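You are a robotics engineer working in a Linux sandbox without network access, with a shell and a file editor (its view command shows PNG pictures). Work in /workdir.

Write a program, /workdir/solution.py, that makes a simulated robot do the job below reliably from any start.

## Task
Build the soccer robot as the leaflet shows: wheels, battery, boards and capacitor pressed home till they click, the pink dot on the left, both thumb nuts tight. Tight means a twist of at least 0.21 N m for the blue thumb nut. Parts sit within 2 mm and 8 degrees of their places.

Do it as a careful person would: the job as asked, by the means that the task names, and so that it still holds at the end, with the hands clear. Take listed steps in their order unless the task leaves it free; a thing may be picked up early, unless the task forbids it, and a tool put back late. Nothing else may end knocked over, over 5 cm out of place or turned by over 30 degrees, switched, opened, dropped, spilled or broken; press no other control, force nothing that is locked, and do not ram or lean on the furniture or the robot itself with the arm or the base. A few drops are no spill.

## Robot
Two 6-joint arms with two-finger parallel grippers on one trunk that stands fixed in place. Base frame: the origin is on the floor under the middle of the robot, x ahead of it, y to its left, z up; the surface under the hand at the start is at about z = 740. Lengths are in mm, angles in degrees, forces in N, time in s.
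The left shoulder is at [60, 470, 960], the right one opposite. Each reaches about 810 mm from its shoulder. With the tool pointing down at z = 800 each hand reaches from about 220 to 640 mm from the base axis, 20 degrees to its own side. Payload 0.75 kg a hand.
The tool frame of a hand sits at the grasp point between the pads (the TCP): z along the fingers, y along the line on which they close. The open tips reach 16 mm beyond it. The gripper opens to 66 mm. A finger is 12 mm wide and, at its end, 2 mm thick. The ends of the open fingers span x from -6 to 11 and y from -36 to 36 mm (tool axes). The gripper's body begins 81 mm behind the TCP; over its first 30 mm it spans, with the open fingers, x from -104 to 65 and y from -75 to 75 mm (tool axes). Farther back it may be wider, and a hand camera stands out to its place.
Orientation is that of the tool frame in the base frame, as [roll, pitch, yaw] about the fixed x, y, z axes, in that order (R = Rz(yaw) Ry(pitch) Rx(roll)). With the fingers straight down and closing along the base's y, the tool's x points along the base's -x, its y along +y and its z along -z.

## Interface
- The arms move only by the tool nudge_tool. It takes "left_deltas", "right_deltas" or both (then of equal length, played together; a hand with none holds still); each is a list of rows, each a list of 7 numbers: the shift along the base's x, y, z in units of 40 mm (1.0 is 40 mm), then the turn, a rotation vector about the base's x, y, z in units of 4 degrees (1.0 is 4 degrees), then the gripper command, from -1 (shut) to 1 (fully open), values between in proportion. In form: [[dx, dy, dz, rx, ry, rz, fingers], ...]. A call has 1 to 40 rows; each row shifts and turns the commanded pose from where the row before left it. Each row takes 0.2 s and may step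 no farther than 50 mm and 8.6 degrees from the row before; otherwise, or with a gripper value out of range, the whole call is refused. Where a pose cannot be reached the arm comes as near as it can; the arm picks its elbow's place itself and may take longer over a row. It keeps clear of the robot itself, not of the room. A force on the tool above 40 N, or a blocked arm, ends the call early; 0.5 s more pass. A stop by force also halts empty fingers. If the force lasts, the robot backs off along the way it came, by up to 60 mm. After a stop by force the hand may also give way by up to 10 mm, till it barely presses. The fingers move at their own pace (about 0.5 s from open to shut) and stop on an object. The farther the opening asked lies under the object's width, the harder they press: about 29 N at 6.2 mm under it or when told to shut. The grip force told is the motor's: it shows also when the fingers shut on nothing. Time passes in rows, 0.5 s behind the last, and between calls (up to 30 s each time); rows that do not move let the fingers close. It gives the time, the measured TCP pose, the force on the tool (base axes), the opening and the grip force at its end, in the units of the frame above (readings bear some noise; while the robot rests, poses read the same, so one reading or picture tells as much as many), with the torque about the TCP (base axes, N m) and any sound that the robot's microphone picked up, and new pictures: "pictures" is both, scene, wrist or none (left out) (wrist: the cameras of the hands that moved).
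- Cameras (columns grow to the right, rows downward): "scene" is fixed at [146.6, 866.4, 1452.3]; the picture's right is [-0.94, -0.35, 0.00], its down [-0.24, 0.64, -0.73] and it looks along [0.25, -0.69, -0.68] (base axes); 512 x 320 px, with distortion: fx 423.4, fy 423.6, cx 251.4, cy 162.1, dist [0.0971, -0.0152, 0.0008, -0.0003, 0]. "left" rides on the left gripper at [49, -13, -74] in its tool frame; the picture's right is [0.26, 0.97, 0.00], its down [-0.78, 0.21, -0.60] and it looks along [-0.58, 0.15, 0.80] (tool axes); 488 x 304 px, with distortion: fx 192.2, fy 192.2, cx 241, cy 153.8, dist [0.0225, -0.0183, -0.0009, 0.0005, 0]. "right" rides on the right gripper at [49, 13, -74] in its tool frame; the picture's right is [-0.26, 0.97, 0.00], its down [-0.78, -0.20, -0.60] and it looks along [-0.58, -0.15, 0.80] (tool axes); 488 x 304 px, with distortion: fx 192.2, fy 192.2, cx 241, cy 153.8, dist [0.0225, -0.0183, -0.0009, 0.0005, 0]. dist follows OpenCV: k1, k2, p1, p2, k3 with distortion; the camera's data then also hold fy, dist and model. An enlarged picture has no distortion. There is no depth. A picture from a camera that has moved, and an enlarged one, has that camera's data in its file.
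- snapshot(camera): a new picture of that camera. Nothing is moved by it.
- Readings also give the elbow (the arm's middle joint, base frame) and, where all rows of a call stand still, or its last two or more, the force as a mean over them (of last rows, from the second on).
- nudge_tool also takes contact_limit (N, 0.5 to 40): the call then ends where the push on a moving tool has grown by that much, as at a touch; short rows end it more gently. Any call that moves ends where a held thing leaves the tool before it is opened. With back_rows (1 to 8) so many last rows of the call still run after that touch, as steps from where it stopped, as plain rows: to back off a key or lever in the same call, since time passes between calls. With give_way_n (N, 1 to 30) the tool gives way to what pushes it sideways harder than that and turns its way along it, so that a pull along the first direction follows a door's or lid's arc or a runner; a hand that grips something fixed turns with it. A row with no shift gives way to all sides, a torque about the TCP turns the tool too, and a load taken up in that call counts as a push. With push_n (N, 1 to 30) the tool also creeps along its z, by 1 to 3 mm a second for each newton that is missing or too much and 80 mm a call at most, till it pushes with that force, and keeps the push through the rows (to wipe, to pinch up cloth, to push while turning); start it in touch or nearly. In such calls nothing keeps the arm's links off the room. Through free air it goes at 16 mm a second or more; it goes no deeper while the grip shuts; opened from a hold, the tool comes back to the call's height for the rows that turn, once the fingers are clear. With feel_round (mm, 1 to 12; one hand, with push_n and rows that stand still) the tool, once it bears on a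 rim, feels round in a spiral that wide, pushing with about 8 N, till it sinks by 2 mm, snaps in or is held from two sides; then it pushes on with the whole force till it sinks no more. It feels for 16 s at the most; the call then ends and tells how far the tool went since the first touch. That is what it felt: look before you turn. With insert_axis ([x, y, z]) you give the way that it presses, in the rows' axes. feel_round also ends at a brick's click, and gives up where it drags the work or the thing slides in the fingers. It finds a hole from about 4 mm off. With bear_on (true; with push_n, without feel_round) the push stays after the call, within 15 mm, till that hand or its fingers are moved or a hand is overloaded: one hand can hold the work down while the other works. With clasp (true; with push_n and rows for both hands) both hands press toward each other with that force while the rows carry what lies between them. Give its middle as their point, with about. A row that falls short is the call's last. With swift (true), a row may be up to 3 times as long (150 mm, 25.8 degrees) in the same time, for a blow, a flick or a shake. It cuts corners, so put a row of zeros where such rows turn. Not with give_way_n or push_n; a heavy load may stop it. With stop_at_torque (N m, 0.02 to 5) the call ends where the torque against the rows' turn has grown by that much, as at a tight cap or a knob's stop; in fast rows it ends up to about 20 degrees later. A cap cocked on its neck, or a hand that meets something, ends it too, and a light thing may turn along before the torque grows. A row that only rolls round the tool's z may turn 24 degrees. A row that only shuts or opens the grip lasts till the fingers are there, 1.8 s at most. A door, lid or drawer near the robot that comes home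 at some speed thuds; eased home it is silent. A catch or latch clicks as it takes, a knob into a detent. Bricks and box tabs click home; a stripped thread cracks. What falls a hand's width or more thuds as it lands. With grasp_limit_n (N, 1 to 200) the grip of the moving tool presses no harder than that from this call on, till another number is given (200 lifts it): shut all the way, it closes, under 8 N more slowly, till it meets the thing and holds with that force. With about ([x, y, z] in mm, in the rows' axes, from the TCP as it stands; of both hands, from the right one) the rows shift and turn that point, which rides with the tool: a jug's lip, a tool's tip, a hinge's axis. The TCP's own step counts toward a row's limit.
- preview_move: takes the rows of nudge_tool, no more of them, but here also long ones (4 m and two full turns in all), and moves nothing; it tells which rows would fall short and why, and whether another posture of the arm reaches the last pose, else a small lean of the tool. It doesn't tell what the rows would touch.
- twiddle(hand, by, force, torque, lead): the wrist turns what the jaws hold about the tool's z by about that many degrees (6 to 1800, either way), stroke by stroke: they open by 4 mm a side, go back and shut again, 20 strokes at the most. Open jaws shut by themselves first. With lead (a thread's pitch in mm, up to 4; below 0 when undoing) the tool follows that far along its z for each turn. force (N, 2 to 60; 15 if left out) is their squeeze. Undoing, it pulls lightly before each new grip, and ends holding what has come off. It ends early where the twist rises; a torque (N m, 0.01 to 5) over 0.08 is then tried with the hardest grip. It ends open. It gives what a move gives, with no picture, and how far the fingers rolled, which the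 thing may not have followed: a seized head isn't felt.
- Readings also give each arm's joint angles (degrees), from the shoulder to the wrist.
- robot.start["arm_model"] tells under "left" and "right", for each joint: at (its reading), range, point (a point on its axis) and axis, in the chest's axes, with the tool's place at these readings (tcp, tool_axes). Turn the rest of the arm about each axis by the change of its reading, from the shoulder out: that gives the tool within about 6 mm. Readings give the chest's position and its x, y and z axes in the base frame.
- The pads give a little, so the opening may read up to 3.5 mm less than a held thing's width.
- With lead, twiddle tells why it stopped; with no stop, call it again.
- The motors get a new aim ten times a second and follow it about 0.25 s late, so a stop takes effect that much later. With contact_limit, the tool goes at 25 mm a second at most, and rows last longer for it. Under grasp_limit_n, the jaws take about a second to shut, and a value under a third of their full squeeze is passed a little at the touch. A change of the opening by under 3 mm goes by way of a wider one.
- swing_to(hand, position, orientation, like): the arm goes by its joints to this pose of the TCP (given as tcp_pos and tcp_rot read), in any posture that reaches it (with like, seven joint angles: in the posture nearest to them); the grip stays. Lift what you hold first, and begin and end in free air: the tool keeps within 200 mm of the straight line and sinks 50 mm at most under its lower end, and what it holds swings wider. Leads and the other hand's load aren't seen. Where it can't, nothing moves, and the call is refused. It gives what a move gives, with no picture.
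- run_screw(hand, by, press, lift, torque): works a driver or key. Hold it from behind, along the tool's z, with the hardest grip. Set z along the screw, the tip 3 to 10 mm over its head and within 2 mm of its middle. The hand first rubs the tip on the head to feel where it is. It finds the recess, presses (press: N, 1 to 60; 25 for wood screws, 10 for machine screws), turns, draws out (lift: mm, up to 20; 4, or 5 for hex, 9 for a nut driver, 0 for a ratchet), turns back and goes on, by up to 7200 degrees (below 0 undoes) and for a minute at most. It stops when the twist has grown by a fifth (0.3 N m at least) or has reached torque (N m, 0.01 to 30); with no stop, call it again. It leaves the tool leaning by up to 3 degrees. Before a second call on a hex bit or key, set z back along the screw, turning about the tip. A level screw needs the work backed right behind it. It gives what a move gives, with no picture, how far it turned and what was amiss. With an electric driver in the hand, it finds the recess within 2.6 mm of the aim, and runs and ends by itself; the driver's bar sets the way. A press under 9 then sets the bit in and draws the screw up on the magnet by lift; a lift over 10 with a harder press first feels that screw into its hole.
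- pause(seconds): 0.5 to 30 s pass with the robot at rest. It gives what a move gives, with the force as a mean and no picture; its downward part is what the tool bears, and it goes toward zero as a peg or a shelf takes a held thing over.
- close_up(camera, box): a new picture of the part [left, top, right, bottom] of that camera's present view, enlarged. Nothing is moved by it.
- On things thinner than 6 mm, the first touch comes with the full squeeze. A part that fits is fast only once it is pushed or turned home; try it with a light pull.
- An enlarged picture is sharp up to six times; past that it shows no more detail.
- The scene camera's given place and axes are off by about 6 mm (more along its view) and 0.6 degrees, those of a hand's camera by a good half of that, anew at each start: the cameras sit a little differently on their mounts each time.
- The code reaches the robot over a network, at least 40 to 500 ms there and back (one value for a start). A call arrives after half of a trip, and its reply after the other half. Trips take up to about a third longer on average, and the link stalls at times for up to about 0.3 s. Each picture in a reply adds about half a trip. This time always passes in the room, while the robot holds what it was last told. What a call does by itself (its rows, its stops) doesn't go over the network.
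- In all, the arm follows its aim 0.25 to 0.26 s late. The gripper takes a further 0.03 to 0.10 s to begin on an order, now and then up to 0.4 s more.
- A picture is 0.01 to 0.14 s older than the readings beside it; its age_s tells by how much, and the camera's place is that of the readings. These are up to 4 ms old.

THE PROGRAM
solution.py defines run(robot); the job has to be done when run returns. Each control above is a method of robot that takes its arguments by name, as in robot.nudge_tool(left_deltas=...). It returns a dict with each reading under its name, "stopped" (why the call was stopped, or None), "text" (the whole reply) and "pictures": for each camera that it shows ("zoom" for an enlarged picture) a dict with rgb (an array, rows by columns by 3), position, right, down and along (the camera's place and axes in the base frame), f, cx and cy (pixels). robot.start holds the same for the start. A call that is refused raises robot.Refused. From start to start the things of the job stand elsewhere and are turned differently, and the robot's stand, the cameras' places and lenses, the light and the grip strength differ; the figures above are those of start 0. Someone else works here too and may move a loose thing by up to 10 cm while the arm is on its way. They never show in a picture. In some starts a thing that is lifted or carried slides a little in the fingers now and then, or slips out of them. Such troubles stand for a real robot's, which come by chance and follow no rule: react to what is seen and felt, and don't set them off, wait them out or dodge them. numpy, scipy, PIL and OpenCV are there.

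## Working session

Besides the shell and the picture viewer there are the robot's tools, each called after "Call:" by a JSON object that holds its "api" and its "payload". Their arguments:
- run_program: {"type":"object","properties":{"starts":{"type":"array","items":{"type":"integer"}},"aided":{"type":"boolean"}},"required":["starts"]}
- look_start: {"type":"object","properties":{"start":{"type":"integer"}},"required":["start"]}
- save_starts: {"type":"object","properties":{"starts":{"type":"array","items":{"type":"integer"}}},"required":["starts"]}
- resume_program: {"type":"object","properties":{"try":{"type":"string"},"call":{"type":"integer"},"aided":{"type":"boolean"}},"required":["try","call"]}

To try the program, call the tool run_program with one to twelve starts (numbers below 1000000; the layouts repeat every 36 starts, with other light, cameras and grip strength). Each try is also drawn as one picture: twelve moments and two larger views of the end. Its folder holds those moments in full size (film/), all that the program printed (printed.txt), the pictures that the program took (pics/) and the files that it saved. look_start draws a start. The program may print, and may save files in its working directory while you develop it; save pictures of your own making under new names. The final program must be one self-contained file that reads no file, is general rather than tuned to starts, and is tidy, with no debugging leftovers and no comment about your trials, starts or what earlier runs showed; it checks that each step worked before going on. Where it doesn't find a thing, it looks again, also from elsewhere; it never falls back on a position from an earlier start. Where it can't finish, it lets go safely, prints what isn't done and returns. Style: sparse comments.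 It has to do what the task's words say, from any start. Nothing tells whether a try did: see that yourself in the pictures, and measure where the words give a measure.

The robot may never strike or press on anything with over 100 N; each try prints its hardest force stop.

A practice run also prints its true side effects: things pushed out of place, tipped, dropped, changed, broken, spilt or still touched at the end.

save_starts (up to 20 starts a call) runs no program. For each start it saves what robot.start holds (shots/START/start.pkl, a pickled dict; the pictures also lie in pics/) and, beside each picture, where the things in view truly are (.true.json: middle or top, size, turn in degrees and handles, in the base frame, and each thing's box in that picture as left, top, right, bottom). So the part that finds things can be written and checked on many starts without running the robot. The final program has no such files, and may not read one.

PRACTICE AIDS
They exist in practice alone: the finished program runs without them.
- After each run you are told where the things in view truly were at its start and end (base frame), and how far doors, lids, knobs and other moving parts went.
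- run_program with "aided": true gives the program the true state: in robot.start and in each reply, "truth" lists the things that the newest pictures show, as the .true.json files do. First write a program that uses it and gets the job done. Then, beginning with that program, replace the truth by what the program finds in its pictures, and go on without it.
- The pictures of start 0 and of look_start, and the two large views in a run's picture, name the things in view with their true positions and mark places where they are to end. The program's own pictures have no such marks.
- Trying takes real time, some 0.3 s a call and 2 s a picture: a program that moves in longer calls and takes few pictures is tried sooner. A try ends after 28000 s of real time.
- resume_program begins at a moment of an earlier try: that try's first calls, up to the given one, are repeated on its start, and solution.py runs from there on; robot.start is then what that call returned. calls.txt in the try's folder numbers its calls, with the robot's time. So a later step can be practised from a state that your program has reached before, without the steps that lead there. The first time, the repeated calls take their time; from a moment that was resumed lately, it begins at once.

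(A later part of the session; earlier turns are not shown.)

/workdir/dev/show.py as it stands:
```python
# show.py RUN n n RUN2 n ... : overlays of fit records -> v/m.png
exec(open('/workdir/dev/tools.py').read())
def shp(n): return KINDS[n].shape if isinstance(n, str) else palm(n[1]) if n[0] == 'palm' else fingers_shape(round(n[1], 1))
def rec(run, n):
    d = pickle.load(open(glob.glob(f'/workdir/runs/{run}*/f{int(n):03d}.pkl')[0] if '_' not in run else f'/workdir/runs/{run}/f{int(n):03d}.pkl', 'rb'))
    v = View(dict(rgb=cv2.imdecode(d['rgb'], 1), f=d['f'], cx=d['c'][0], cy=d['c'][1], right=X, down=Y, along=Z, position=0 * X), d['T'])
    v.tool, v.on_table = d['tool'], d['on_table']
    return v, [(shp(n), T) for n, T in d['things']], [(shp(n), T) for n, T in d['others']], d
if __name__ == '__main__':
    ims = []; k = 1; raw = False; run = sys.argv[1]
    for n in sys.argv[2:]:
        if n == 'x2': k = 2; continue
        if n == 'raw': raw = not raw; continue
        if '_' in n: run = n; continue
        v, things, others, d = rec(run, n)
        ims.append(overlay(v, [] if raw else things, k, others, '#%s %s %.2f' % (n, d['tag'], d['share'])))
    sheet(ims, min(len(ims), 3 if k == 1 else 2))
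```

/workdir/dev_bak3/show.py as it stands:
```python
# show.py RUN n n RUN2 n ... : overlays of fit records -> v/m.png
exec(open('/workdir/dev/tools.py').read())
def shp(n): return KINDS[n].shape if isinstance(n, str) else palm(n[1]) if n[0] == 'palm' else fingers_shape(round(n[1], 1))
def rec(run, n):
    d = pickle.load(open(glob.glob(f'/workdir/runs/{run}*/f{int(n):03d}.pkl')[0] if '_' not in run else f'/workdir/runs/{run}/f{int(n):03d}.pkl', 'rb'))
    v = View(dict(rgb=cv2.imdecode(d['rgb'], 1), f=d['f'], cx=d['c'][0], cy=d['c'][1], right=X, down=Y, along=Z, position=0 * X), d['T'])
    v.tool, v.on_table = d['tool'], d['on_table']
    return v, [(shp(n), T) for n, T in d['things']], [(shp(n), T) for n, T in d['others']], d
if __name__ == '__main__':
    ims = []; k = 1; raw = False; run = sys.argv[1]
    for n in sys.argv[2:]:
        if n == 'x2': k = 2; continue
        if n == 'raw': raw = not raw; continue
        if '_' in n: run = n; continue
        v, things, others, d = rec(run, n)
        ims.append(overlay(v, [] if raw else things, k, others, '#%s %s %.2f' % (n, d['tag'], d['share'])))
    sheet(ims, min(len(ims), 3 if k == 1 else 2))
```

```bash
cd /workdir; W=170 ./tl 046_start62 1027 1260 'sight\|news\|find 0.[0-3]' | cut -c1-140 | head -110; grep -h "left the tool" runs/04[3-6]*/log.txt | cut -c1-110 | head -30
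```

```text
1027 WAY wheel left 4.8 True None [0.6 -0.8 0 -16.1 27.3 8. ]
1042 dropped at width 0.0
1042 TROUBLE the wheel slipped out
1075 refound wheel 2 (array([384.1, 93.2, 747.8]), np.float64(0.77), array([0., -0., -1.]))
1075 WAY wheel left 8.2 None right [-0.3 0 0.9 6.3 0 -0.5]
1092 #227 find 0.87 [-1.4 -1.8 -0.1] [-0.1 -0.1 -0.1] sd 0.44 
1093 #228 find 0.91 [-0.2 0 0.4] [0 0 0.] sd 0.32 
1098 gripped wheel 54.7 55.5 [-0.3 0.5 -1.1 0 -0.1 0 ]
1098 sidestep [0 0 -0.]
1100 #229 find 0.91 [-1. 0.6 1.7] [0.2 0 0.9] sd 0.55 
1100 WAY wheel left 7.3 None right [0.2 -0.2 0.9 -3.1 5.1 0.2]
1115 #230 find 0.87 [-0.1 0.2 0.4] [0 0 0.] sd 0.55 
1115 #231 meet 0.74 [1.4 1.9 0.1] [0 -0.3 0.6] sd 0.29 
1117 #232 meet 0.76 [0 0.6 0.2] [0.2 0.1 0 ] sd 0.3 
1120 taken 54.2 55.5 [-0.7 -0.6 1.2 0.1 0.1 0 ]
1128 #233 find 0.74 [-0.1 -0.6 1. ] [-0.7 0 0 ] sd 0.36 
1128 WAY wheel right 2.1 True None [0.7 0.5 -0.5 -4.9 -3.6 16. ]
1134 #235 find 0.88 [0 0.2 -0.3] [0.1 0 0 ] sd 0.58 
1134 aim [14.2 18. 0.3 -0.6 0.4 0.6] [0.5 0.7 1.7 1.1 1.2 0.6]
1134 watch 6 1.8 (np.float64(4.5), array([0., -164., -95.]))
1143 #237 find 0.89 [0 0 0.] [-0.1 -0.1 0 ] sd 0.55 
1143 #239 find 0.90 [1. 0.5 1.4] [-0.6 -0.2 -0.1] sd 0.6 
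1143 aim [13.4 18.4 -0.1 -0.6 0.4 0.6] [0.3 0.4 0.4 0.6 0.4 0.4]
1146 near 12.6 [0.2 -0.1 1. ] [0 0.1 0 ] [-9. -7. 2.6]
1146 #241 find 0.88 [-0.1 0.1 -0.1] [0 0.1 0.1] sd 0.59 
1146 #243 find 0.86 [0.8 -0.8 1.3] [-0.9 0 0.3] sd 0.58 
1146 aim [7.4 10.5 0.7 0 0 -0.1] [0.3 0.4 0.4 0.6 0.4 0.4]
1148 near 5.1 [-0.1 0 -0.1] [0 0 -0.] [-9. -7.8 2.1]
1149 near 1.8 [-0.1 0.1 0 ] [0.1 0 0.1] [-8.1 -7.3 1.9]
1150 down 9.3 10.9 [-0.1 0.1 2.2 0.4 -0.2 0 ] [-11.2 -12. 3.1] 
1151 down 7.4 10.9 [-0.1 0 2.7 0.6 -0.4 -0.1] [-13. -12.9 1.7] 
1156 rocked 9.0 [0.2 -0.1 -1.1 0.1 -0.2 -0.2] [-5.5 -4.3 -0.7] 
1157 down 5.5 8.5 [-0.1 0.1 -1.3 0.3 0.2 0 ] [-1.8 -4. 0.4] 
1158 down 3.0 6.6 [0.4 -0.3 0.4 0.2 -0.4 -0.1] [-12.2 -10.6 2.7] 
1160 down 1.1 5.6 [0.4 -0.3 2.1 0.4 -0.6 -0.2] [-13.3 -12.1 4.7] 
1161 down 0.1 5.1 [0.6 -0.4 2.8 0.6 -0.5 -0.3] [-14.4 -14.5 4.9] 
1161 #245 find 0.41 [-0.8 0.2 0.7] [2. 6.5 -0.1] sd 0.82 
1161 #246 find 0.50 [-3.6 -4.5 -1.6] [0.6 -0.4 -0.2] sd 0.66 
1161 #248 find 0.78 [-0.4 -0.7 0.2] [1.5 -1.2 -0.6] sd 0.36 
1161 #250 find 0.85 [0.9 -0.6 -0.8] [1. -0.9 0.4] sd 0.74 
1161 aim [0.4 -0.3 3.9 -19.5 13.6 4.9] [0.2 0.3 0.4 0.6 0.5 0.4]
1161 left 6.0 [-0.1 0.1 0.8 -19.5 13.6 4.9] [-14.4 -14.5 4.9] 
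1167 TROUBLE the wheel has between the fingers
1172 WAY wheel right 6.1 True None [0.8 0.6 -0.1 -6.6 -4.9 11.5]
1193 #252 find 0.85 [-0.1 -0.3 -0.4] [-0.3 0.2 -0.2] sd 0.32 
1193 aim [12.8 17.6 0.9 -0.1 0.1 0.6] [0.5 0.6 1.3 0.8 0.8 0.6]
1193 watch 8 1.3 (np.float64(5.7), array([-72., -199., -123.]))
1202 #254 find 0.85 [0 0 0.] [0 0 -0.1] sd 0.32 
1202 #256 find 0.79 [-1. -0.9 -0.4] [-0.3 -0.1 -0.2] sd 0.79 
1202 aim [13.1 17.3 0.9 -0.1 0.1 0.9] [0.3 0.5 0.5 0.6 0.4 0.4]
1205 near 11.1 [0.7 -0.5 0.2] [-0.4 -0.1 0.4] [-7.6 -12.7 2. ]
1205 #258 find 0.84 [0 -0.1 0 ] [0 -0.1 0 ] sd 0.32 
1205 #260 find 0.80 [0 -2.3 -0.9] [-0.6 0 0.2] sd 0.76 
1205 aim [7. 9. -0.4 -0.2 0.1 0.5] [0.3 0.5 0.5 0.6 0.4 0.5]
1207 near 6.7 [0.1 -0.1 0.2] [-0.3 -0.2 0.1] [-8.5 -12.6 1.5]
1208 near 3.6 [0.3 -0.2 -0.2] [-0.2 -0.1 0 ] [-8. -12.6 2.3]
1209 down 11.1 11.5 [0.3 -0.2 -0.3 -0.2 0 0.2] [-7.5 -12.6 2. ] 
1210 down 8.6 11.2 [0.1 -0.1 2.8 0.1 -0.2 0.3] [-10.7 -16.6 1.9] 
1215 rocked 9.3 [0.2 -0.1 0.8 -0.4 -0.2 0.3] [-2.3 -4.4 -2.5] 
1216 down 6.1 7.9 [0.1 0 0.2 -0.6 -0.1 0.2] [0 -0.7 -4.3] 
1217 down 4.4 6.7 [-0.1 0.1 -0.7 -0.6 -0.1 -0.2] [-5.3 -6.8 -5.8] 
1218 down 3.2 5.6 [-0.3 0.2 -0.3 -1.2 0 0 ] [7.5 12.3 -3.2] 
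1219 down 2.1 5.4 [-0.9 0.6 -0.1 0.3 -0.2 0.4] [-14.4 -20.8 6.6] 
1219 #262 find 0.45 [-3.9 -6.4 -0.2] [0.6 -0.4 0.9] sd 1.11 
1219 #263 find 0.49 [-2. -4.6 -1.8] [2.4 -1.9 1.7] sd 0.91 
1219 #265 find 0.81 [-0.6 -1.1 -0.3] [1.7 -1.1 0.5] sd 0.51 
1219 #267 find 0.75 [0 -1. -0.8] [-0.3 0.2 -0.3] sd 1.01 
1219 aim [-1.5 1.1 1.6 -17.2 12. -10.7] [0.2 0.4 0.5 0.7 0.5 0.5]
1219 left 7.1 [-0.4 0.3 -1.2 -17.2 12. -10.7] [-14.4 -20.8 6.6] 
1225 TROUBLE the wheel has between the fingers
1225 WAY wheel right 13.3 None left [0.8 0.6 0.3 -7.5 -5.3 5. ]
1256 #268 find 0.78 [0.5 -0.3 0.2] [-0.1 -0.1 0.4] sd 0.34 
1256 #269 meet 0.58 [0.6 1.1 -2.4] [0.7 0.5 -0.9] sd 0.96 
1257 #270 meet 0.57 [0.1 -0.2 -0.4] [-0.7 0.5 -0.3] sd 0.63 
1260 taken 14.8 16.0 [-0.3 0.1 1. -0.2 -0.4 -0.2]
762   ~ stopped in row 7 (left hand): the held thing left the tool; the commanded pose is now the measured one
195   ~ stopped in row 1 (left hand): the held thing left the tool; the commanded pose is now the measured one
367   ~ stopped in row 1 (left hand): the held thing left the tool; the commanded pose is now the measured one
970   ~ stopped in row 33 (right hand): the held thing left the tool; the commanded pose is now the measured o
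971   ~ stopped in row 1 (right hand): the held thing left the tool; the commanded pose is now the measured on
1860   ~ stopped in row 7 (right hand): the held thing left the tool; the commanded pose is now the measured o
1021   ~ stopped in row 7 (right hand): the held thing left the tool; the commanded pose is now the measured o
1091   ~ stopped in row 3 (right hand): the held thing left the tool; the commanded pose is now the measured o
1196   ~ stopped in row 7 (left hand): the held thing left the tool; the commanded pose is now the measured on
696   ~ stopped in row 1 (right hand): the held thing left the tool; the commanded pose is now the measured on
1021   ~ heard: thud | stopped in row 1 (right hand): the held thing left the tool; the commanded pose is now 
748   ~ stopped in row 32 (left hand): the held thing left the tool; the commanded pose is now the measured on
1018   ~ heard: thud | stopped in row 1 (left hand): the held thing left the tool; the commanded pose is now t
836   ~ stopped in row 5 (left hand): the held thing left the tool; the commanded pose is now the measured one
```

```bash
cd /workdir; ./py dev/show.py 046_start32 85 89 91 95; cp v/m.png v/m1.png; ./py dev/show.py 046_start35 225 226 227; cp v/m.png v/m2.png; sed -n 150,266p dev/parts.py; grep -n "^def meeting" -A62 dev/plan.py
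```

```text
            s.box(-3, -0.8, y - 4.5, y + 4.5, 28.3, 39.2, 'black')
        s.box(-3.8, -0.8, -16, 16, 18.7, 22.8, 'steel')
    else:
        s.box(-2.2, -0.8, 1.2, 14, 24.7, 37.3, 'black')
        s.box(-3.4, -0.8, -15.1, -3.1, 20.6, 38.3, 'steel')
    return s.done()


def capacitor_shape(with_plug=True):
    s = plug_shape(8, with_plug)
    s.cyl(11, 12, 15, 'black', edges='bs')
    s.cyl(10.8, 15, 43.5, 'black', edges='s')
    s.cyl(9.5, 43.5, 45, 'black', edges='')
    s.dot(8.6, 0, 0, 45, 'steel')
    return s.done()


def spacer_shape():
    s = Shape()
    s.cyl(9, 0.1, 39.9, 'nylon', edges='s')
    for z, out in ((0, -1), (40, 1)):
        s.dot(9, 0, 0, z - 0.1 * out, 'white')
        s.dot(3.5, 0, 0, z, 'hole')
    return s.done()


def bar_shape():
    s = Shape()
    s.box(-22, 22, -82, 82, 0, 8, 'black')
    for y, r, colour in ((34, 13, 'pink'), (0, 15, 'yellow'), (-34, 13, 'lime')):
        s.dot(r, 0, y, 8, colour)
    return s.done()


def nut_shape():
    s = Shape()
    s.cyl(7, 0.1, 5, 'blue', edges='')
    s.cyl(13.8, 5.1, 13.9, 'blue', edges='s')
    for r, z in ((13.8, 13.9), (13.8, 5.1), (7, 0.1)):
        s.dot(r, 0, 0, z, 'sheen' if z > 1 else 'nylon')
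    for z in (0, 14):
        s.dot(3.2, 0, 0, z, 'hole')
    return s.done()


def fan(centre, axis, width, past, cost=0., step=10):
    """Grips that close along axis on centre, coming from all round, with the tips going past the centre."""
    out = []
    for a in range(0, 360, step):
        z = turn(axis * a) @ (-Z if abs(axis[2]) < 0.5 else X)
        for y in (axis, -axis):
            x = np.cross(y, z)
            out.append((pose(centre + (past - TIP) * z - PAD * x, np.c_[x, y, z]), width, cost))
    return out


def resting(shape, R):
    """The pose, turned by R, in which the shape lies on z = 0 with its middle over the origin."""
    low = (np.vstack(shape.corners) @ R[2]).min()
    return pose((*-(R @ shape.mid)[:2], -low), R)


UP, OVER, SIDE = (0, 0, 0), (180, 0, 0), (0, 90, 0)
RESTS = {'motor': [UP, SIDE], 'wheel': [UP, OVER], 'battery': [UP, OVER, SIDE, (0, -90, 0)], 'spacer': [UP, SIDE],
         'capacitor': [UP, SIDE], 'red': [UP, (0, 93, 0), (0, -93, 0)], 'blue': [UP, (0, 93, 0), (0, -93, 0)], 'nut': [UP, OVER], 'bar': [UP, OVER]}
PARKINGS = {'motor': [(0, 4), (1, 6)], 'spacer': [(0, 4), (1, 8)], 'capacitor': [(0, 9)], 'red': [], 'blue': [], 'deck': [(0, 7)]}


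class Kind:
    """A sort of part: its shape, its grips (tool poses in its frame) and the turns that leave it the same.
    A hanging grip only serves to carry the part upright."""

    def __init__(self, name, shape, grips=(), turns=1, ends_alike=False):
        self.name, self.shape, self.round = name, shape, turns > 1
        self.points = shape.surface(2.5)
        self.bounds = Shape()
        self.bounds.box(*np.c_[shape.lo, shape.hi].ravel(), 'any')
        self.bounds.done()
        self.lead = 12.5 if name == 'motor' else shape.mid[2] - shape.lo[2]
        self.grips, self.widths, self.costs = (np.array([g[k] for g in grips]) for k in range(3))
        self.hanging = (self.widths < 5) & (name == 'motor')
        self.same = np.array([spin(Z, a) for a in np.arange(turns) * 360 / turns])
        self.rests = [resting(shape, turn(v)) for v in RESTS.get(name, [(0, 0, 0)])]
        self.parkings = [(self.rests[k], cost) for k, cost in PARKINGS.get(name, [(0, 4)])]
        if ends_alike:
            self.same = np.vstack([self.same, self.same @ spin(X, 180, 2 * shape.mid)])


def fans(axis, width, *spots, step=10):
    return [g for *centre, past, cost in spots for g in fan(centre, axis, width, past, cost, step)]


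def board_grips(half):
    return (fans(X, 1.6, (0, 0, 38, 8, 0), (0, 0, 43, 4.5, 1)) + fans(X, 1.6, *((0, k * (half - 7), 42, 5, 1.5) for k in (1, -1)), step=5) +
            fans(Y, 2 * half, (0, 0, 37, 7, 0.5), (0, 0, 43, 5, 1), (0, 0, 19, 5, 1.2)) + fans(Y, 2 * half - 8, (0, 0, 6, 4, 1.5)))


KINDS = {k.name: k for k in (
    Kind('chassis', chassis_shape()),
    Kind('solenoid', solenoid_shape(), fans(Y, 26, (0, 0, 14, 8, 0), (0, 0, 18, 5, .8), (13, 0, 14, 6, 1.2), (-12, 0, 14, 6, 1.2), (0, 0, 7, 5, 1)) +
         fans(Z, 24, (0, 0, 12, 6, 1), (12, 0, 12, 5, 1.4)) + fans(X, 52.3, (-6.15, 0, 13, 6, 1.5))),
    Kind('motor', motor_shape(), fans(Y, 25, (0, 0, 25.5, 7, 0), (0, 0, 25.5, 3.5, 1.5), (0, 0, 20, 7, .6), (0, 0, 31, 7, .6),
                                      (0, 0, 31, 3.5, 2), (0, 0, 7, 6, 1.2), (0, 0, 44, 6, 1.2)) +
         fans(Y, 4, (0, 0, 64, 4, 2), step=5), 60),
    Kind('wheel', wheel_shape(), fans(Y, 55.5, (0, 0, 8, 5.5, 0), (0, 0, 9, 4, .6)) + fans(Z, 16, (19, 0, 8, 8, 2.5), (21, 0, 8, 5, 3)), 60),
    Kind('deck', deck_shape(), fans(X, 38, (5, 25, 6.5, 4, 0), (5, -25, 6.5, 4, 0)) + fans(X, 24, (-42, -24, 10, 6, 1)) +
         fans(Y, 24.4, (-42, -24, 10, 6, 1)) + [g for x, y, half in SOCKETS.values() for g in fans(Y, 2 * half + 5.2, (x, y, 5.5, 3, 2))] +
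         fans(Z, 4, *((x, y, -2, 6, 2) for x, y in polygon(68, 12, 15)), step=30)),
    Kind('battery', battery_shape(), fans(X, 32, *((0, y, 16, 8 - abs(y) / 14, min(abs(y) / 12, 1.2)) for y in (0, 8, -8, 28, -28))) +
         fans(Z, 26, *((0, y, 13, 8, 1) for y in (0, 24, -24)))),
    Kind('capacitor', capacitor_shape(), [g for a in range(0, 180, 15) for g in fans(turn(Z * a) @ Y, 22, (0, 0, 36, 7, 0), (0, 0, 20, 6, .7), step=15)]),
    Kind('blue', board_shape('blue'), board_grips(18)),
    Kind('red', board_shape('red'), board_grips(24)),
    Kind('spacer', spacer_shape(), fans(Y, 18, (0, 0, 32, 7, 0), (0, 0, 20, 7, 0), (0, 0, 8, 7, 0)), 36, True),
    Kind('bar', bar_shape(), fans(X, 44, *((0, y, 4, 6, abs(y) / 25) for y in (0, 25, -25, 48, -48))) + fans(Z, 8, *((0, y, 4, 8, 2) for y in (50, -50)), step=30)),
    Kind('nut', nut_shape(), fans(Y, 28, (0, 0, 9.5, 4.5, 0), (0, 0, 9.5, 2.5, 2)), 36))}
CAN = capacitor_shape(False)
192:def meeting(world, kind, giver, taker, check=False):
193-    """Cost and pose of the part at which both hands reach it best."""
194-    T = np.vstack([pose(world.meeting_point + (dx, 0, 0)) @ TURNS @ pose(-kind.shape.mid) for dx in (0, 50)])
195-    cost = np.repeat([0, 0.5], len(TURNS))
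196-    for h in (giver, taker):
197-        G = T @ h.grip
198-        q, far = ik(h.side, G), ik(h.side, back(G, STANDOFF))
199-        cost = cost + np.maximum(strain(q), strain(far)) + (1 + G[:, 2, 2]) ** 2 + np.where(np.abs(q - far).max(1) > 50, np.inf, 0)
200-    solid = thin(np.vstack(world.around(world.meeting_point, 400, world.carried)), 8) if check else None
201-    for k in np.argsort(cost)[:25]:
202-        if not np.isfinite(cost[k]):
203-            break
204-        G = [T[k] @ h.grip for h in (giver, taker)]
205-        if arms_gap(giver.side, ik(giver.side, G[0]), taker.side, ik(taker.side, G[1]), False) > 15 and (not check or all(
206-                clearance(gripper(h.side, 66), back(g, d), solid) > 10 for h, g in zip((giver, taker), G) for d in (0, STANDOFF))):
207-            return cost[k], T[k]
208-    return np.inf, None
209-
210-
211-def handover(world, kind, givers, takers, limit=np.inf, enough=6):
212-    """The cheapest pair of holds between which the part can change hands: cost, giver, taker."""
213-    found, tried = (np.inf, None, None), 0
214-    turns = kind.same[::max(1, len(kind.same) // 20)]
215-    for cost, a, b in sorted(((a.cost + b.cost, a, b) for a in givers for b in takers if a.side != b.side), key=lambda c: c[0]):
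216-        if cost + 5 >= min(found[0], limit) or tried >= enough:
217-            break
218-        grips = [g for g in turns @ b.grip if g[:3, 2] @ a.grip[:3, 2] < 0.75]
219-        gaps = [hands_gap(a, b._replace(grip=g)) for g in grips]
220-        for k in np.argsort(gaps)[::-1][:3]:
221-            if gaps[k] >= 2.5:
222-                taker = b._replace(grip=grips[k])
223-                total = cost + 5 + max(8 - gaps[k], 0) * 0.6 + meeting(world, kind, a, taker)[0] / 2
224-                tried += np.isfinite(total)
225-                if total < found[0]:
226-                    found = total, a, taker
227-    return found
228-
229-
230-@lru_cache(None)
231-def free_holds(kind, side):
232-    """A spread of holds that a hand can take on the part in mid-air."""
233-    order = np.lexsort((np.random.default_rng(0).random(len(kind.costs)), kind.costs // 1.5))
234-    return [Hold(kind.costs[g], side, kind.grips[g], kind.widths[g], None) for g in order
235-            if not kind.hanging[g] and clearance(gripper(side, opened(kind.widths[g])), kind.grips[g], kind.points) > 2.5]
236-
237-
238-def two_handovers(world, kind, starts, ends):
239-    found = np.inf, None, None
240-    for side in SIDES:
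241-        first, last = ([h for h in holds if h.side != side][:25] for holds in (starts, ends))
242-        wins = 0
243-        for between in free_holds(kind, side)[:400] if first and last else ():
244-            onward = handover(world, kind, [between._replace(cost=0)], last, enough=1)[0]
245-            if np.isfinite(onward):
246-                way = handover(world, kind, first, [between._replace(cost=between.cost + onward + 2)], enough=1)
247-                found = min(found, way, key=lambda w: w[0])
248-                wins += np.isfinite(way[0])
249-            if wins >= 5:
250-                break
251-    return found
252-
253-
254-def goals_of(name):
```

View /workdir/v/m1.png

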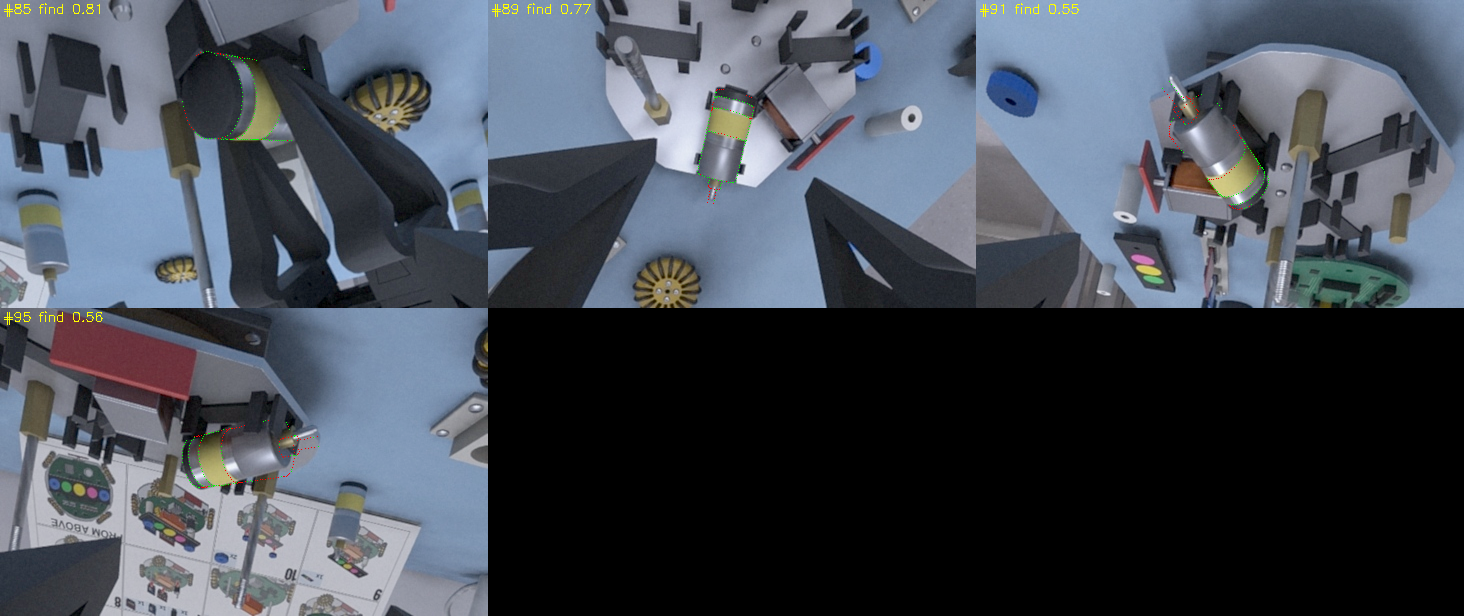

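View /workdir/v/m2.png

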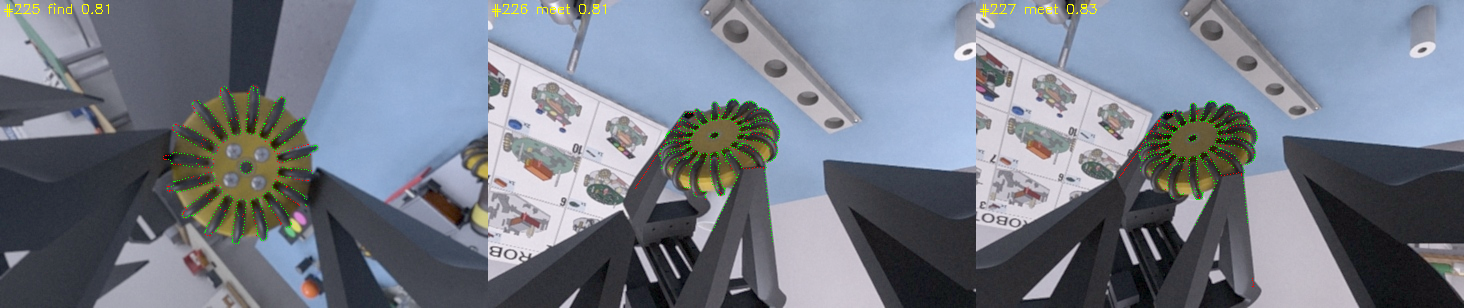

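```bash
cd /workdir; for r in runs/04[3-6]*; do grep -B2 -A1 "row 1 .*left the tool" $r/log.txt | cut -c1-150 | sed "s|^|$(basename $r) |"; done; echo; for r in runs/04[3-6]*; do grep -A0 "WAY wheel .* None \(left\|right\)\|taken 5[0-9]\|taken 1[3-6]" $r/log.txt | cut -c1-110 | sed "s|^|$(basename $r) |"; done | head -70; sed -n 130,150p dev/plan.py; grep -n "def hands_gap" -A12 dev/plan.py; sed -n 254,300p dev/plan.py
```

```text
044_start74 193 gripped solenoid 25.0 26.0 [-1.  -0.2  0.4  0.1  0.3 -0.2]
044_start74 194 TROUBLE the solenoid slipped out
044_start74 195   ~ stopped in row 1 (left hand): the held thing left the tool; the commanded pose is now the measured one
044_start74 213 refound solenoid 2 (array([620.6, 392.7, 752. ]), np.float64(0.72), array([ 0., -0.,  1.]))
044_start77 364 gripped motor 24.0 25 [ 0.1  1.4  0.6  0.1 -0.  -0.1]
044_start77 366 TROUBLE the motor slipped out
044_start77 367   ~ stopped in row 1 (left hand): the held thing left the tool; the commanded pose is now the measured one
044_start77 372 WAY motor left 8.9 True None [ 0.9  0.  -0.5 -9.   0.  34.1]
044_start78 970   ~ stopped in row 33 (right hand): the held thing left the tool; the commanded pose is now the measured one
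044_start78 970 TROUBLE the wheel slipped out
044_start78 971   ~ stopped in row 1 (right hand): the held thing left the tool; the commanded pose is now the measured one
044_start78 976 WAY wheel left 10.6 False None [ 0.   0.  -1.   3.   0.  18.1]
045_start26 693 gripped motor 23.7 25 [-0.  -0.2  1.3  0.3  0.  -0. ]
045_start26 695 TROUBLE the motor slipped out
045_start26 696   ~ stopped in row 1 (right hand): the held thing left the tool; the commanded pose is now the measured one
045_start26 852 refound motor 6 (array([529.3,  90.8, 808.4]), np.float64(0.57), array([-1., -0., -0.]))
046_start35 1015 #227 meet 0.83 moved [-0.3  0.2  0.5] [-0.2  0.1 -0.2] sd 0.35 
046_start35 1020 taken 54.3 55.5 [-0.7 -0.3 -1.4 -0.3 -0.1  0.3]
046_start35 1021   ~ heard: thud | stopped in row 1 (right hand): the held thing left the tool; the commanded pose is now the measured one
046_start35 1026   ~ stopped in row 9 (left hand): the force on the tool passed its limit at 40 N (the readings are from after the stop) (hand on the other arm); 
046_start62 1013 #213 meet 0.72 moved [ 0.  -0.1  0.2] [-0.4  0.4 -0.1] sd 0.52 
046_start62 1017 taken 14.8 16.0 [-0.8 -0.6 -1.7  0.1  0.3  0.1]
046_start62 1018   ~ heard: thud | stopped in row 1 (left hand): the held thing left the tool; the commanded pose is now the measured one
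046_start62 1020   ~ heard: thud

043_start85 849 WAY wheel left 10.5 None right [-0.2  0.  -1.   5.   0.  19.9]
043_start85 --
043_start85 862 WAY wheel left 9.9 None right [-0.2 -0.  -1.   4.   0.1 19.2]
043_start85 --
043_start85 885 taken 54.4 55.5 [-0.2 -0.2 -0.3 -0.4 -0.2  0. ]
044_start108 889 WAY wheel left 9.4 None right [ 0.   0.  -1.   3.   0.  18.1]
044_start108 --
044_start108 925 WAY wheel left 9.1 None right [ 0.   0.  -1.  -1.5  1.1 18. ]
044_start108 --
044_start108 950 taken 53.6 55.5 [ 0.2  0.5 -0.8  0.1  0.1  0.1]
044_start108 --
044_start108 1000 WAY wheel left 9.8 None right [-0.2  0.  -1.   5.   0.  19.9]
044_start108 --
044_start108 1026 WAY wheel left 9.1 None right [-0.2 -0.  -1.   5.4 -0.4 19.5]
044_start108 --
044_start108 1048 taken 54.4 55.5 [-0.9  0.1  0.3 -0.1 -0.1  0. ]
044_start75 874 WAY wheel left 9.4 None right [ 0.   0.  -1.   3.   0.  18.1]
044_start75 --
044_start75 900 WAY wheel left 9.1 None right [-0.   0.  -1.   2.2 -0.3 17.5]
044_start75 --
044_start75 920 taken 54.5 55.5 [-0.3  0.5  0.3  0.2  0.4 -0. ]
044_start75 --
044_start75 968 WAY wheel left 10.3 None right [ 0.   0.  -1.   3.   0.  18.1]
044_start75 --
044_start75 990 WAY wheel left 9.9 None right [-0.   0.  -1.   2.  -0.1 16.9]
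044_start75 --
044_start75 1016 taken 54.5 55.5 [-0.8 -0.4  0.2 -0.3 -0.1  0.2]
044_start77 908 WAY wheel left 22.0 None right [ 0.   0.  -1.  -3.   0.  18.1]
044_start77 --
044_start77 934 WAY wheel left 21.7 None right [ 0.   0.  -1.   0.5 -1.9 17. ]
044_start77 --
044_start77 956 taken 15.0 16.0 [-0.9  0.1  0.  -0.   0.2  0. ]
044_start77 --
044_start77 1013 WAY wheel left 16.7 None right [ 0.   0.  -1.  -3.   0.  18.1]
044_start77 --
044_start77 1039 WAY wheel left 16.4 None right [ 0.   0.  -1.   0.8 -0.9 17.7]
044_start77 --
044_start77 1058 taken 54.0 55.5 [-0.9 -2.   0.1 -0.2  0.2 -0.1]
044_start77 --
044_start77 1067 WAY wheel right 8.3 None left [ 0.5  0.4  0.8 -5.  -2.8 -1.1]
044_start77 --
044_start77 1085 taken 54.5 55.5 [ 0.4 -1.   1.3 -0.3  0.   0.2]
044_start79 791 WAY wheel left 9.6 None right [ 0.   0.  -1.   3.   0.  18.1]
044_start79 --
044_start79 817 WAY wheel left 9.2 None right [-0.  -0.  -1.   2.   0.2 17. ]
044_start79 --
044_start79 839 taken 54.7 55.5 [-0.2 -0.2  3.2  0.1 -0.  -0. ]
044_start79 --
044_start79 878 WAY wheel left 10.4 None right [ 0.   0.  -1.   3.   0.  18.1]
044_start79 --
044_start79 900 WAY wheel left 10.0 None right [ 0.   0.  -1.   3.9 -0.8 18.4]
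044_start79 --
044_start79 916 taken 54.4 55.5 [-1.4 -1.2  1.   0.2 -0.1  0.2]
044_start84 1243 WAY wheel left 9.4 None right [ 0.   0.  -1.   3.   0.  18.1]
044_start84 --
044_start84 1269 WAY wheel left 9.1 None right [ 0.   0.  -1.  -2.9  2.4 16.8]
044_start84 --
044_start84 1296 taken 53.6 55.5 [-0.  -0.6  0.5 -0.  -0.3  0. ]
044_start86 1432 WAY wheel left 10.2 None right [ 0.3  0.  -0.9 -6.8  0.  18.9]
044_start86 --
044_start86 1457 WAY wheel left 9.3 None right [ 0.   0.3 -0.9 -1.  -6.5 18.4]
044_start86 --
044_start86 1478 taken 53.6 55.5 [ 0.5 -0.2 -0.9 -0.2  0.1 -0. ]
044_start88 936 WAY wheel left 11.6 None right [-0.2  0.  -1.   5.   0.  19.9]
044_start88 --
044_start88 962 WAY wheel left 10.9 None right [-0.2 -0.  -1.   7.5 -1.4 20.2]
044_start88 --
044_start88 983 taken 54.2 55.5 [-0.5  1.1  0.5  0.2  0.  -0.3]
044_start88 --
044_start88 1063 WAY wheel left 16.4 None right [ 0.   0.  -1.  -3.   0.  18.1]
    def crowding(self, g, s, margin):
        hand = gripper(self.side, opened(self.widths[g])) if self.goal is None else gripper(self.side, opened(self.widths[g], 5), 6, margin)
        if callable(self.room):
            self.room = self.room()
        solid, vague, tall = self.room
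        gap, doubt, G = 12., 12., self.parts[s] @ self.grips[g]
        for lift, distance in self.path if self.goal else self.path[:3]:
            gap = min(gap, clearance(hand, lift @ back(G, distance), solid))
            if gap < self.least:
                return np.inf
            doubt = min(doubt, clearance(hand, lift @ back(G, distance), vague))
        doubt = min(doubt, limb_gap(self.side, ik(self.side, G), tall))
        return max(4.5 - gap, 0) * 0.7 + max(5 - doubt, 0) * 1.2

    def best(self, g):
        if g not in self.cache:
            cost, which = np.inf, 0
            for margin, s in itertools.product(self.margins, np.argsort(self.rough[g])[:24]):
                rough = self.rough[g, s] + 6 * (margin == 0)
                if rough < cost:
                    cost, which = min((cost, which), (rough + self.crowding(g, s, margin), s))
176:def hands_gap(giver, taker):
177-    """Room between two hands on one part, also while the one comes and the other goes."""
178-    a, b = gripper(giver.side, opened(giver.width, 9)), gripper(taker.side, opened(taker.width))
179-    gap = 12.
180-    for out, in_ in ((0, 0), (0, 12), (12, 0), (0, 30), (30, 0)):
181-        T = inv(back(giver.grip, out)) @ back(taker.grip, in_)
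182-        gap = min(gap, clearance(b, T, a.points))
183-        if gap < 2.5:
184-            break
185-        gap = min(gap, clearance(a, inv(T), b.points))
186-    return gap
187-
188-
def goals_of(name):
    """Where parts of a kind go in the chassis's frame, the way they come from and how far they slide."""
    def down(x, y, z, stroke):
        return Goal(pose((x, y, z)), Z, stroke)
    if name in ('motor', 'wheel'):
        u = 30 if name == 'motor' else 84.5
        frames = [spin(Z, a) @ spin(Y, 90, (u, 0, 14)) for a in CRADLES]
        return [Goal(T, Z, 18) if name == 'motor' else Goal(T, T[:3, 2], 10) for T in frames]
    if name in SOCKETS:
        return [down(*SOCKETS[name][:2], DECK_TOP, 9)]
    if name == 'spacer':
        return [down(x, y, DECK_TOP, ROD_TOP - DECK_TOP) for x, y in RODS]
    if name == 'nut':
        return [down(x, y, ROD_TOP - 10, 10) for x, y in RODS]
    return [{'solenoid': down(-48, 0, 0, 9), 'deck': down(0, 0, DECK_TOP, ROD_TOP - DECK_TOP + 4), 'battery': down(5, 0, DECK_TOP, 11),
             'bar': down(5, 0, DECK_TOP + 40, ROD_TOP - DECK_TOP - 40)}[name]]


STEPS = ('solenoid', 'motor', 'wheel', 'deck', 'battery', 'capacitor', 'blue', 'red', 'spacer', 'bar', 'nut')


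def misfit(kind, T, goal):
    """Shift of the part's middle and its turn from T to the goal, leaving out turns that change nothing."""
    shift = apply(goal, kind.shape.mid) - apply(T, kind.shape.mid)
    if kind.round:
        a, b = T[:3, 2], goal[:3, 2] * (np.sign(T[:3, 2] @ goal[:3, 2]) if kind.name == 'spacer' else 1)
        return np.r_[shift, unit(np.cross(a, b)) * np.degrees(np.arccos(np.clip(a @ b, -1, 1)))]
    return np.r_[shift, rotvec(goal[:3, :3] @ T[:3, :3].T)]


class Thing:
    def __init__(self, kind, T, slack=(4, 4, 1.5, .5, .5, 5), surety=1.):
        self.kind, self.T, self.slack, self.surety = kind, T, slack, surety
        self.fitted, self.studied, self.failed, self.exit = False, False, [], (Z, 37)
        self.turned, self.twist, self.tightened = 0., 0., False

    @property
    def centre(self):
        return apply(self.T, self.kind.shape.mid)


class World:
    """What is known of the table: the parts, and points on whatever else stands there."""

    def __init__(self):
        self.things, self.chassis, self.carried = [], None, None
        self.clutter, self.bare = np.zeros((0, 3)), np.zeros((0, 2))
```

```bash
cd /workdir; ./py dev/show.py 046_start62 240 242 247 249 259 266; cp v/m.png v/m1.png; grep -n "def chassis_shape" -A38 dev/parts.py; grep -n "def motor_shape" -A14 dev/parts.py; grep "WAY motor\|after\|SAVED" runs/046_start62/log.txt | cut -c1-130 | head -40; grep -n "def arms_gap" -A16 dev/plan.py; grep "route" runs/046_start35/log.txt | tail -16
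```

```text
27:def chassis_shape():
28-    s = Shape()
29-    half = [(-73, 50), (-20.3, 86.9), (0, 90), (18, 88), (34, 83), (83, 34), (88, 18)]
30-    s.prism(half + [(90, 0)] + [(x, -y) for x, y in half], -4, 0, 'plate', edges=False)
31-    for a in CRADLES:
32-        T = spin(Z, a - 90)
33-        s.box(-8, 8, 29.2, 80.6, 0, 0.5, 'mat', T)
34-        wall(s, -7, 7, 29.2, -2.6, 17.5, T)
35-        for k in (1, -1):
36-            for u in (36.5, 73.5):
37-                wall(s, u - 3.4, u + 3.4, k * 13.1, k * 2.6, 17.4, spin(Z, a))
38-            wall(s, k * 5.2, k * 12.8, 80.6, 2.6, 15.2, T)
39-    wall(s, -15.9, 15.9, 27.7, -2.6, 8.7, spin(Z, 90))
40-    for k in (1, -1):
41-        wall(s, -35.8, -27.7, k * 13.35, k * 2.6, 8.5)
42-        wall(s, -68.3, -60.2, k * 13.35, k * 2.6, 8.5)
43-        wall(s, k * 4.6, k * 15.9, 68.3, 2.6, 8.7, spin(Z, 90))
44-    for x, y in RODS:
45-        s.prism(polygon(6.95, 6), 0, 26.5, 'brass', pose((x, y, 0)))
46-        s.cyl(3, 26.5, ROD_TOP - 1.5, 'steel', pose((x, y, 0)), 's')
47-    s.prism(polygon(5.15, 6), 0, 26.5, 'brass', pose((70, 0, 0)))
48-    return s.done()
49-
50-
51-def deck_shape():
52-    s = Shape()
53-    a = np.linspace(-1, 1, 41) * np.arccos(-66 / 82)
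54-    rim = np.c_[82 * np.cos(a), 82 * np.sin(a)]
55-    s.prism(rim, -4, 0, 'green', edges=False)
56-    s.segs += [np.c_[rim[[i - 1, i]], [0, 0]] for i in range(len(rim))]
57-    pocket = pose((5, 0, 0))
58-    wall(s, -19, 19, 35.3, 2.7, 11, pocket)
59-    for k in (1, -1):
60-        s.dot(3.4, 5, 66 * k, 0, 'hole')
61-        wall(s, k * 6.5, k * 19, -35.3, -2.7, 11, pocket)
62-        for j in (1, -1):
63-            wall(s, j * 15.1, j * 35.3, 16.3, 2.7, 11, pocket @ spin(Z, 90 * k))
64-    s.box(-2, 12, -45, -40.2, 0, 9.9, 'yellow')
65-    for x, y, half in SOCKETS.values():
96:def motor_shape():
97-    s = Shape()
98-    s.cyl(12.25, 0, 4, 'black')
99-    s.cyl(12.3, 4, 10.4, 'steel', edges='s')
100-    s.cyl(12.45, 10.4, 23.8, 'yellow')
101-    s.cyl(12.3, 23.8, 31, 'steel', edges='s')
102-    s.cyl(12.5, 31, 50, 'steel', edges='ts')
103-    s.cyl(4, 50, 57, 'brass')
104-    s.cyl(2, 57, 68, 'steel', edges='s')
105-    return s.done()
106-
107-
108-def wheel_shape():
109-    s = Shape()
110-    s.hull([(x, y, 8 + k * h) for r, h in ((24.8, 3), (11, 5.5)) for x, y in polygon(r, 16) for k in (1, -1)], 'yellow', edges=False)
172 SAVED survey call 122 min 8 cpu 53 rss 290
290 after [ 0.4  1.2 -1.3 -0.1  0.8  0.2] [0.3 0.9 0.6 1.2 0.6 0.4]
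290 after [ 0.4  0.2 -0.9 -0.2  1.   0.3] [0.3 0.3 0.4 0.8 0.5 0.3]
290 SAVED 20 call 178 min 12 cpu 65 rss 290
290 WAY motor left 1.1 True None [-1.   0.  -0.   8.6  0.  28.5]
313 WAY motor left 1.1 True None [ 1.  -0.   0.  -8.6  1.  28.3]
346 after [-0.6 -0.   0.3 -0.5  0.4  1.2] [0.4 1.  0.5 1.6 2.6 0.7]
346 SAVED 19 call 211 min 14 cpu 71 rss 290
346 WAY motor left 9.4 True None [ 0.9  0.  -0.5 -9.   0.  34.1]
370 WAY motor left 3.0 True None [ 0.8 -0.3 -0.5 -8.3  4.4 35.4]
410 after [-0.  -0.2 -0.3 -1.  -0.7 -0.9] [0.3 1.  0.7 1.8 2.5 0.5]
410 SAVED 18 call 249 min 17 cpu 78 rss 290
410 WAY motor left 10.0 True None [-0.9  0.  -0.5  5.9  0.  32.4]
457 WAY motor left 12.7 False None [-0.8  0.3 -0.5  5.5 -2.6 30.8]
485 WAY motor left 6.3 True None [-0.9  0.   0.5 12.   0.  27.5]
499 WAY motor left 1.8 True None [-0.9  0.   0.5 12.6 -1.1 26.6]
537 after [ 1.2  0.7 -0.7 -0.4 -0.4 -1.2] [0.3 1.  0.7 2.2 2.2 0.8]
537 SAVED 17 call 311 min 21 cpu 116 rss 391
537 WAY motor right 23.7 False None [-0.8  0.  -0.6 10.8  0.  69.2]
600 WAY motor left 12.3 True None [ 0.9  0.  -0.5 -5.9  0.  32.4]
633 WAY motor left 13.3 False None [ 0.7 -0.5 -0.5 -3.9  3.6 33.3]
665 WAY motor left 6.7 True None [ 0.9  0.  -0.5 -5.9  0.  32.4]
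682 WAY motor left 6.2 True None [ 0.9 -0.  -0.5 -6.9  1.4 32.7]
716 after [-0.1  0.7 -0.5 -0.7  0.7  1. ] [0.6 1.1 0.8 2.1 2.2 0.4]
716 after [ 0.1  0.9 -0.7 -0.6  0.6  0.9] [0.3 0.3 0.4 2.1 2.2 0.4]
716 SAVED 16 call 386 min 28 cpu 181 rss 391
805 after [ 0.2  1.4 -0.4  0.6  0.4 -0.5] [0.3 0.4 0.4 0.5 0.4 0.4]
805 SAVED 15 call 433 min 31 cpu 187 rss 391
871 after [-0.   1.7 -0.5 -0.8  0.8  0. ] [0.3 1.  0.4 0.8 0.6 0.7]
871 SAVED 14 call 478 min 34 cpu 191 rss 391
1324 after [ 0.2  1.1 -0.1  0.  -0.  -0.1] [0.3 0.7 0.3 0.5 0.3 0.6]
1324 SAVED 13 call 693 min 52 cpu 256 rss 391
64:def arms_gap(a, qa, b, qb, hands=True):
65-    gap = np.inf
66-    for (s, q), (t, r) in (((a, qa), (b, qb)), ((b, qb), (a, qa))):
67-        hand = apply(fk(s, q), gripper(s, 66).points)
68-        joints = chain(s, q)[0]
69-        gap = min(gap, limb_gap(t, r, hand), limb_gap(t, r, np.linspace(joints[2], joints[4], 8)) - 45)
70-        if hands:
71-            gap = min(gap, 3 * clearance(gripper(t, 66), fk(t, r), hand) - 6)
72-    return gap
73-
74-
75-def strain(q):
76-    """How awkward each posture is; infinite near the end of a joint's travel or a singular wrist."""
77-    head, lift, elbow, roll, pitch, spin_ = np.moveaxis(q, -1, 0)
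78-    ok = (elbow > 21) & (elbow < 150) & (lift < 68.6) & (lift > -45) & (np.abs(head) < 110) & (np.abs(roll) < 155)
79-    ok &= (pitch > 8) & (pitch < 118) & (np.abs(spin_) < 165)
80-    over = np.maximum([44 - elbow, 33 - elbow, 34 - pitch, np.abs(roll) - 90, np.abs(spin_) - 135, elbow - 125, lift - 60], 0)
```

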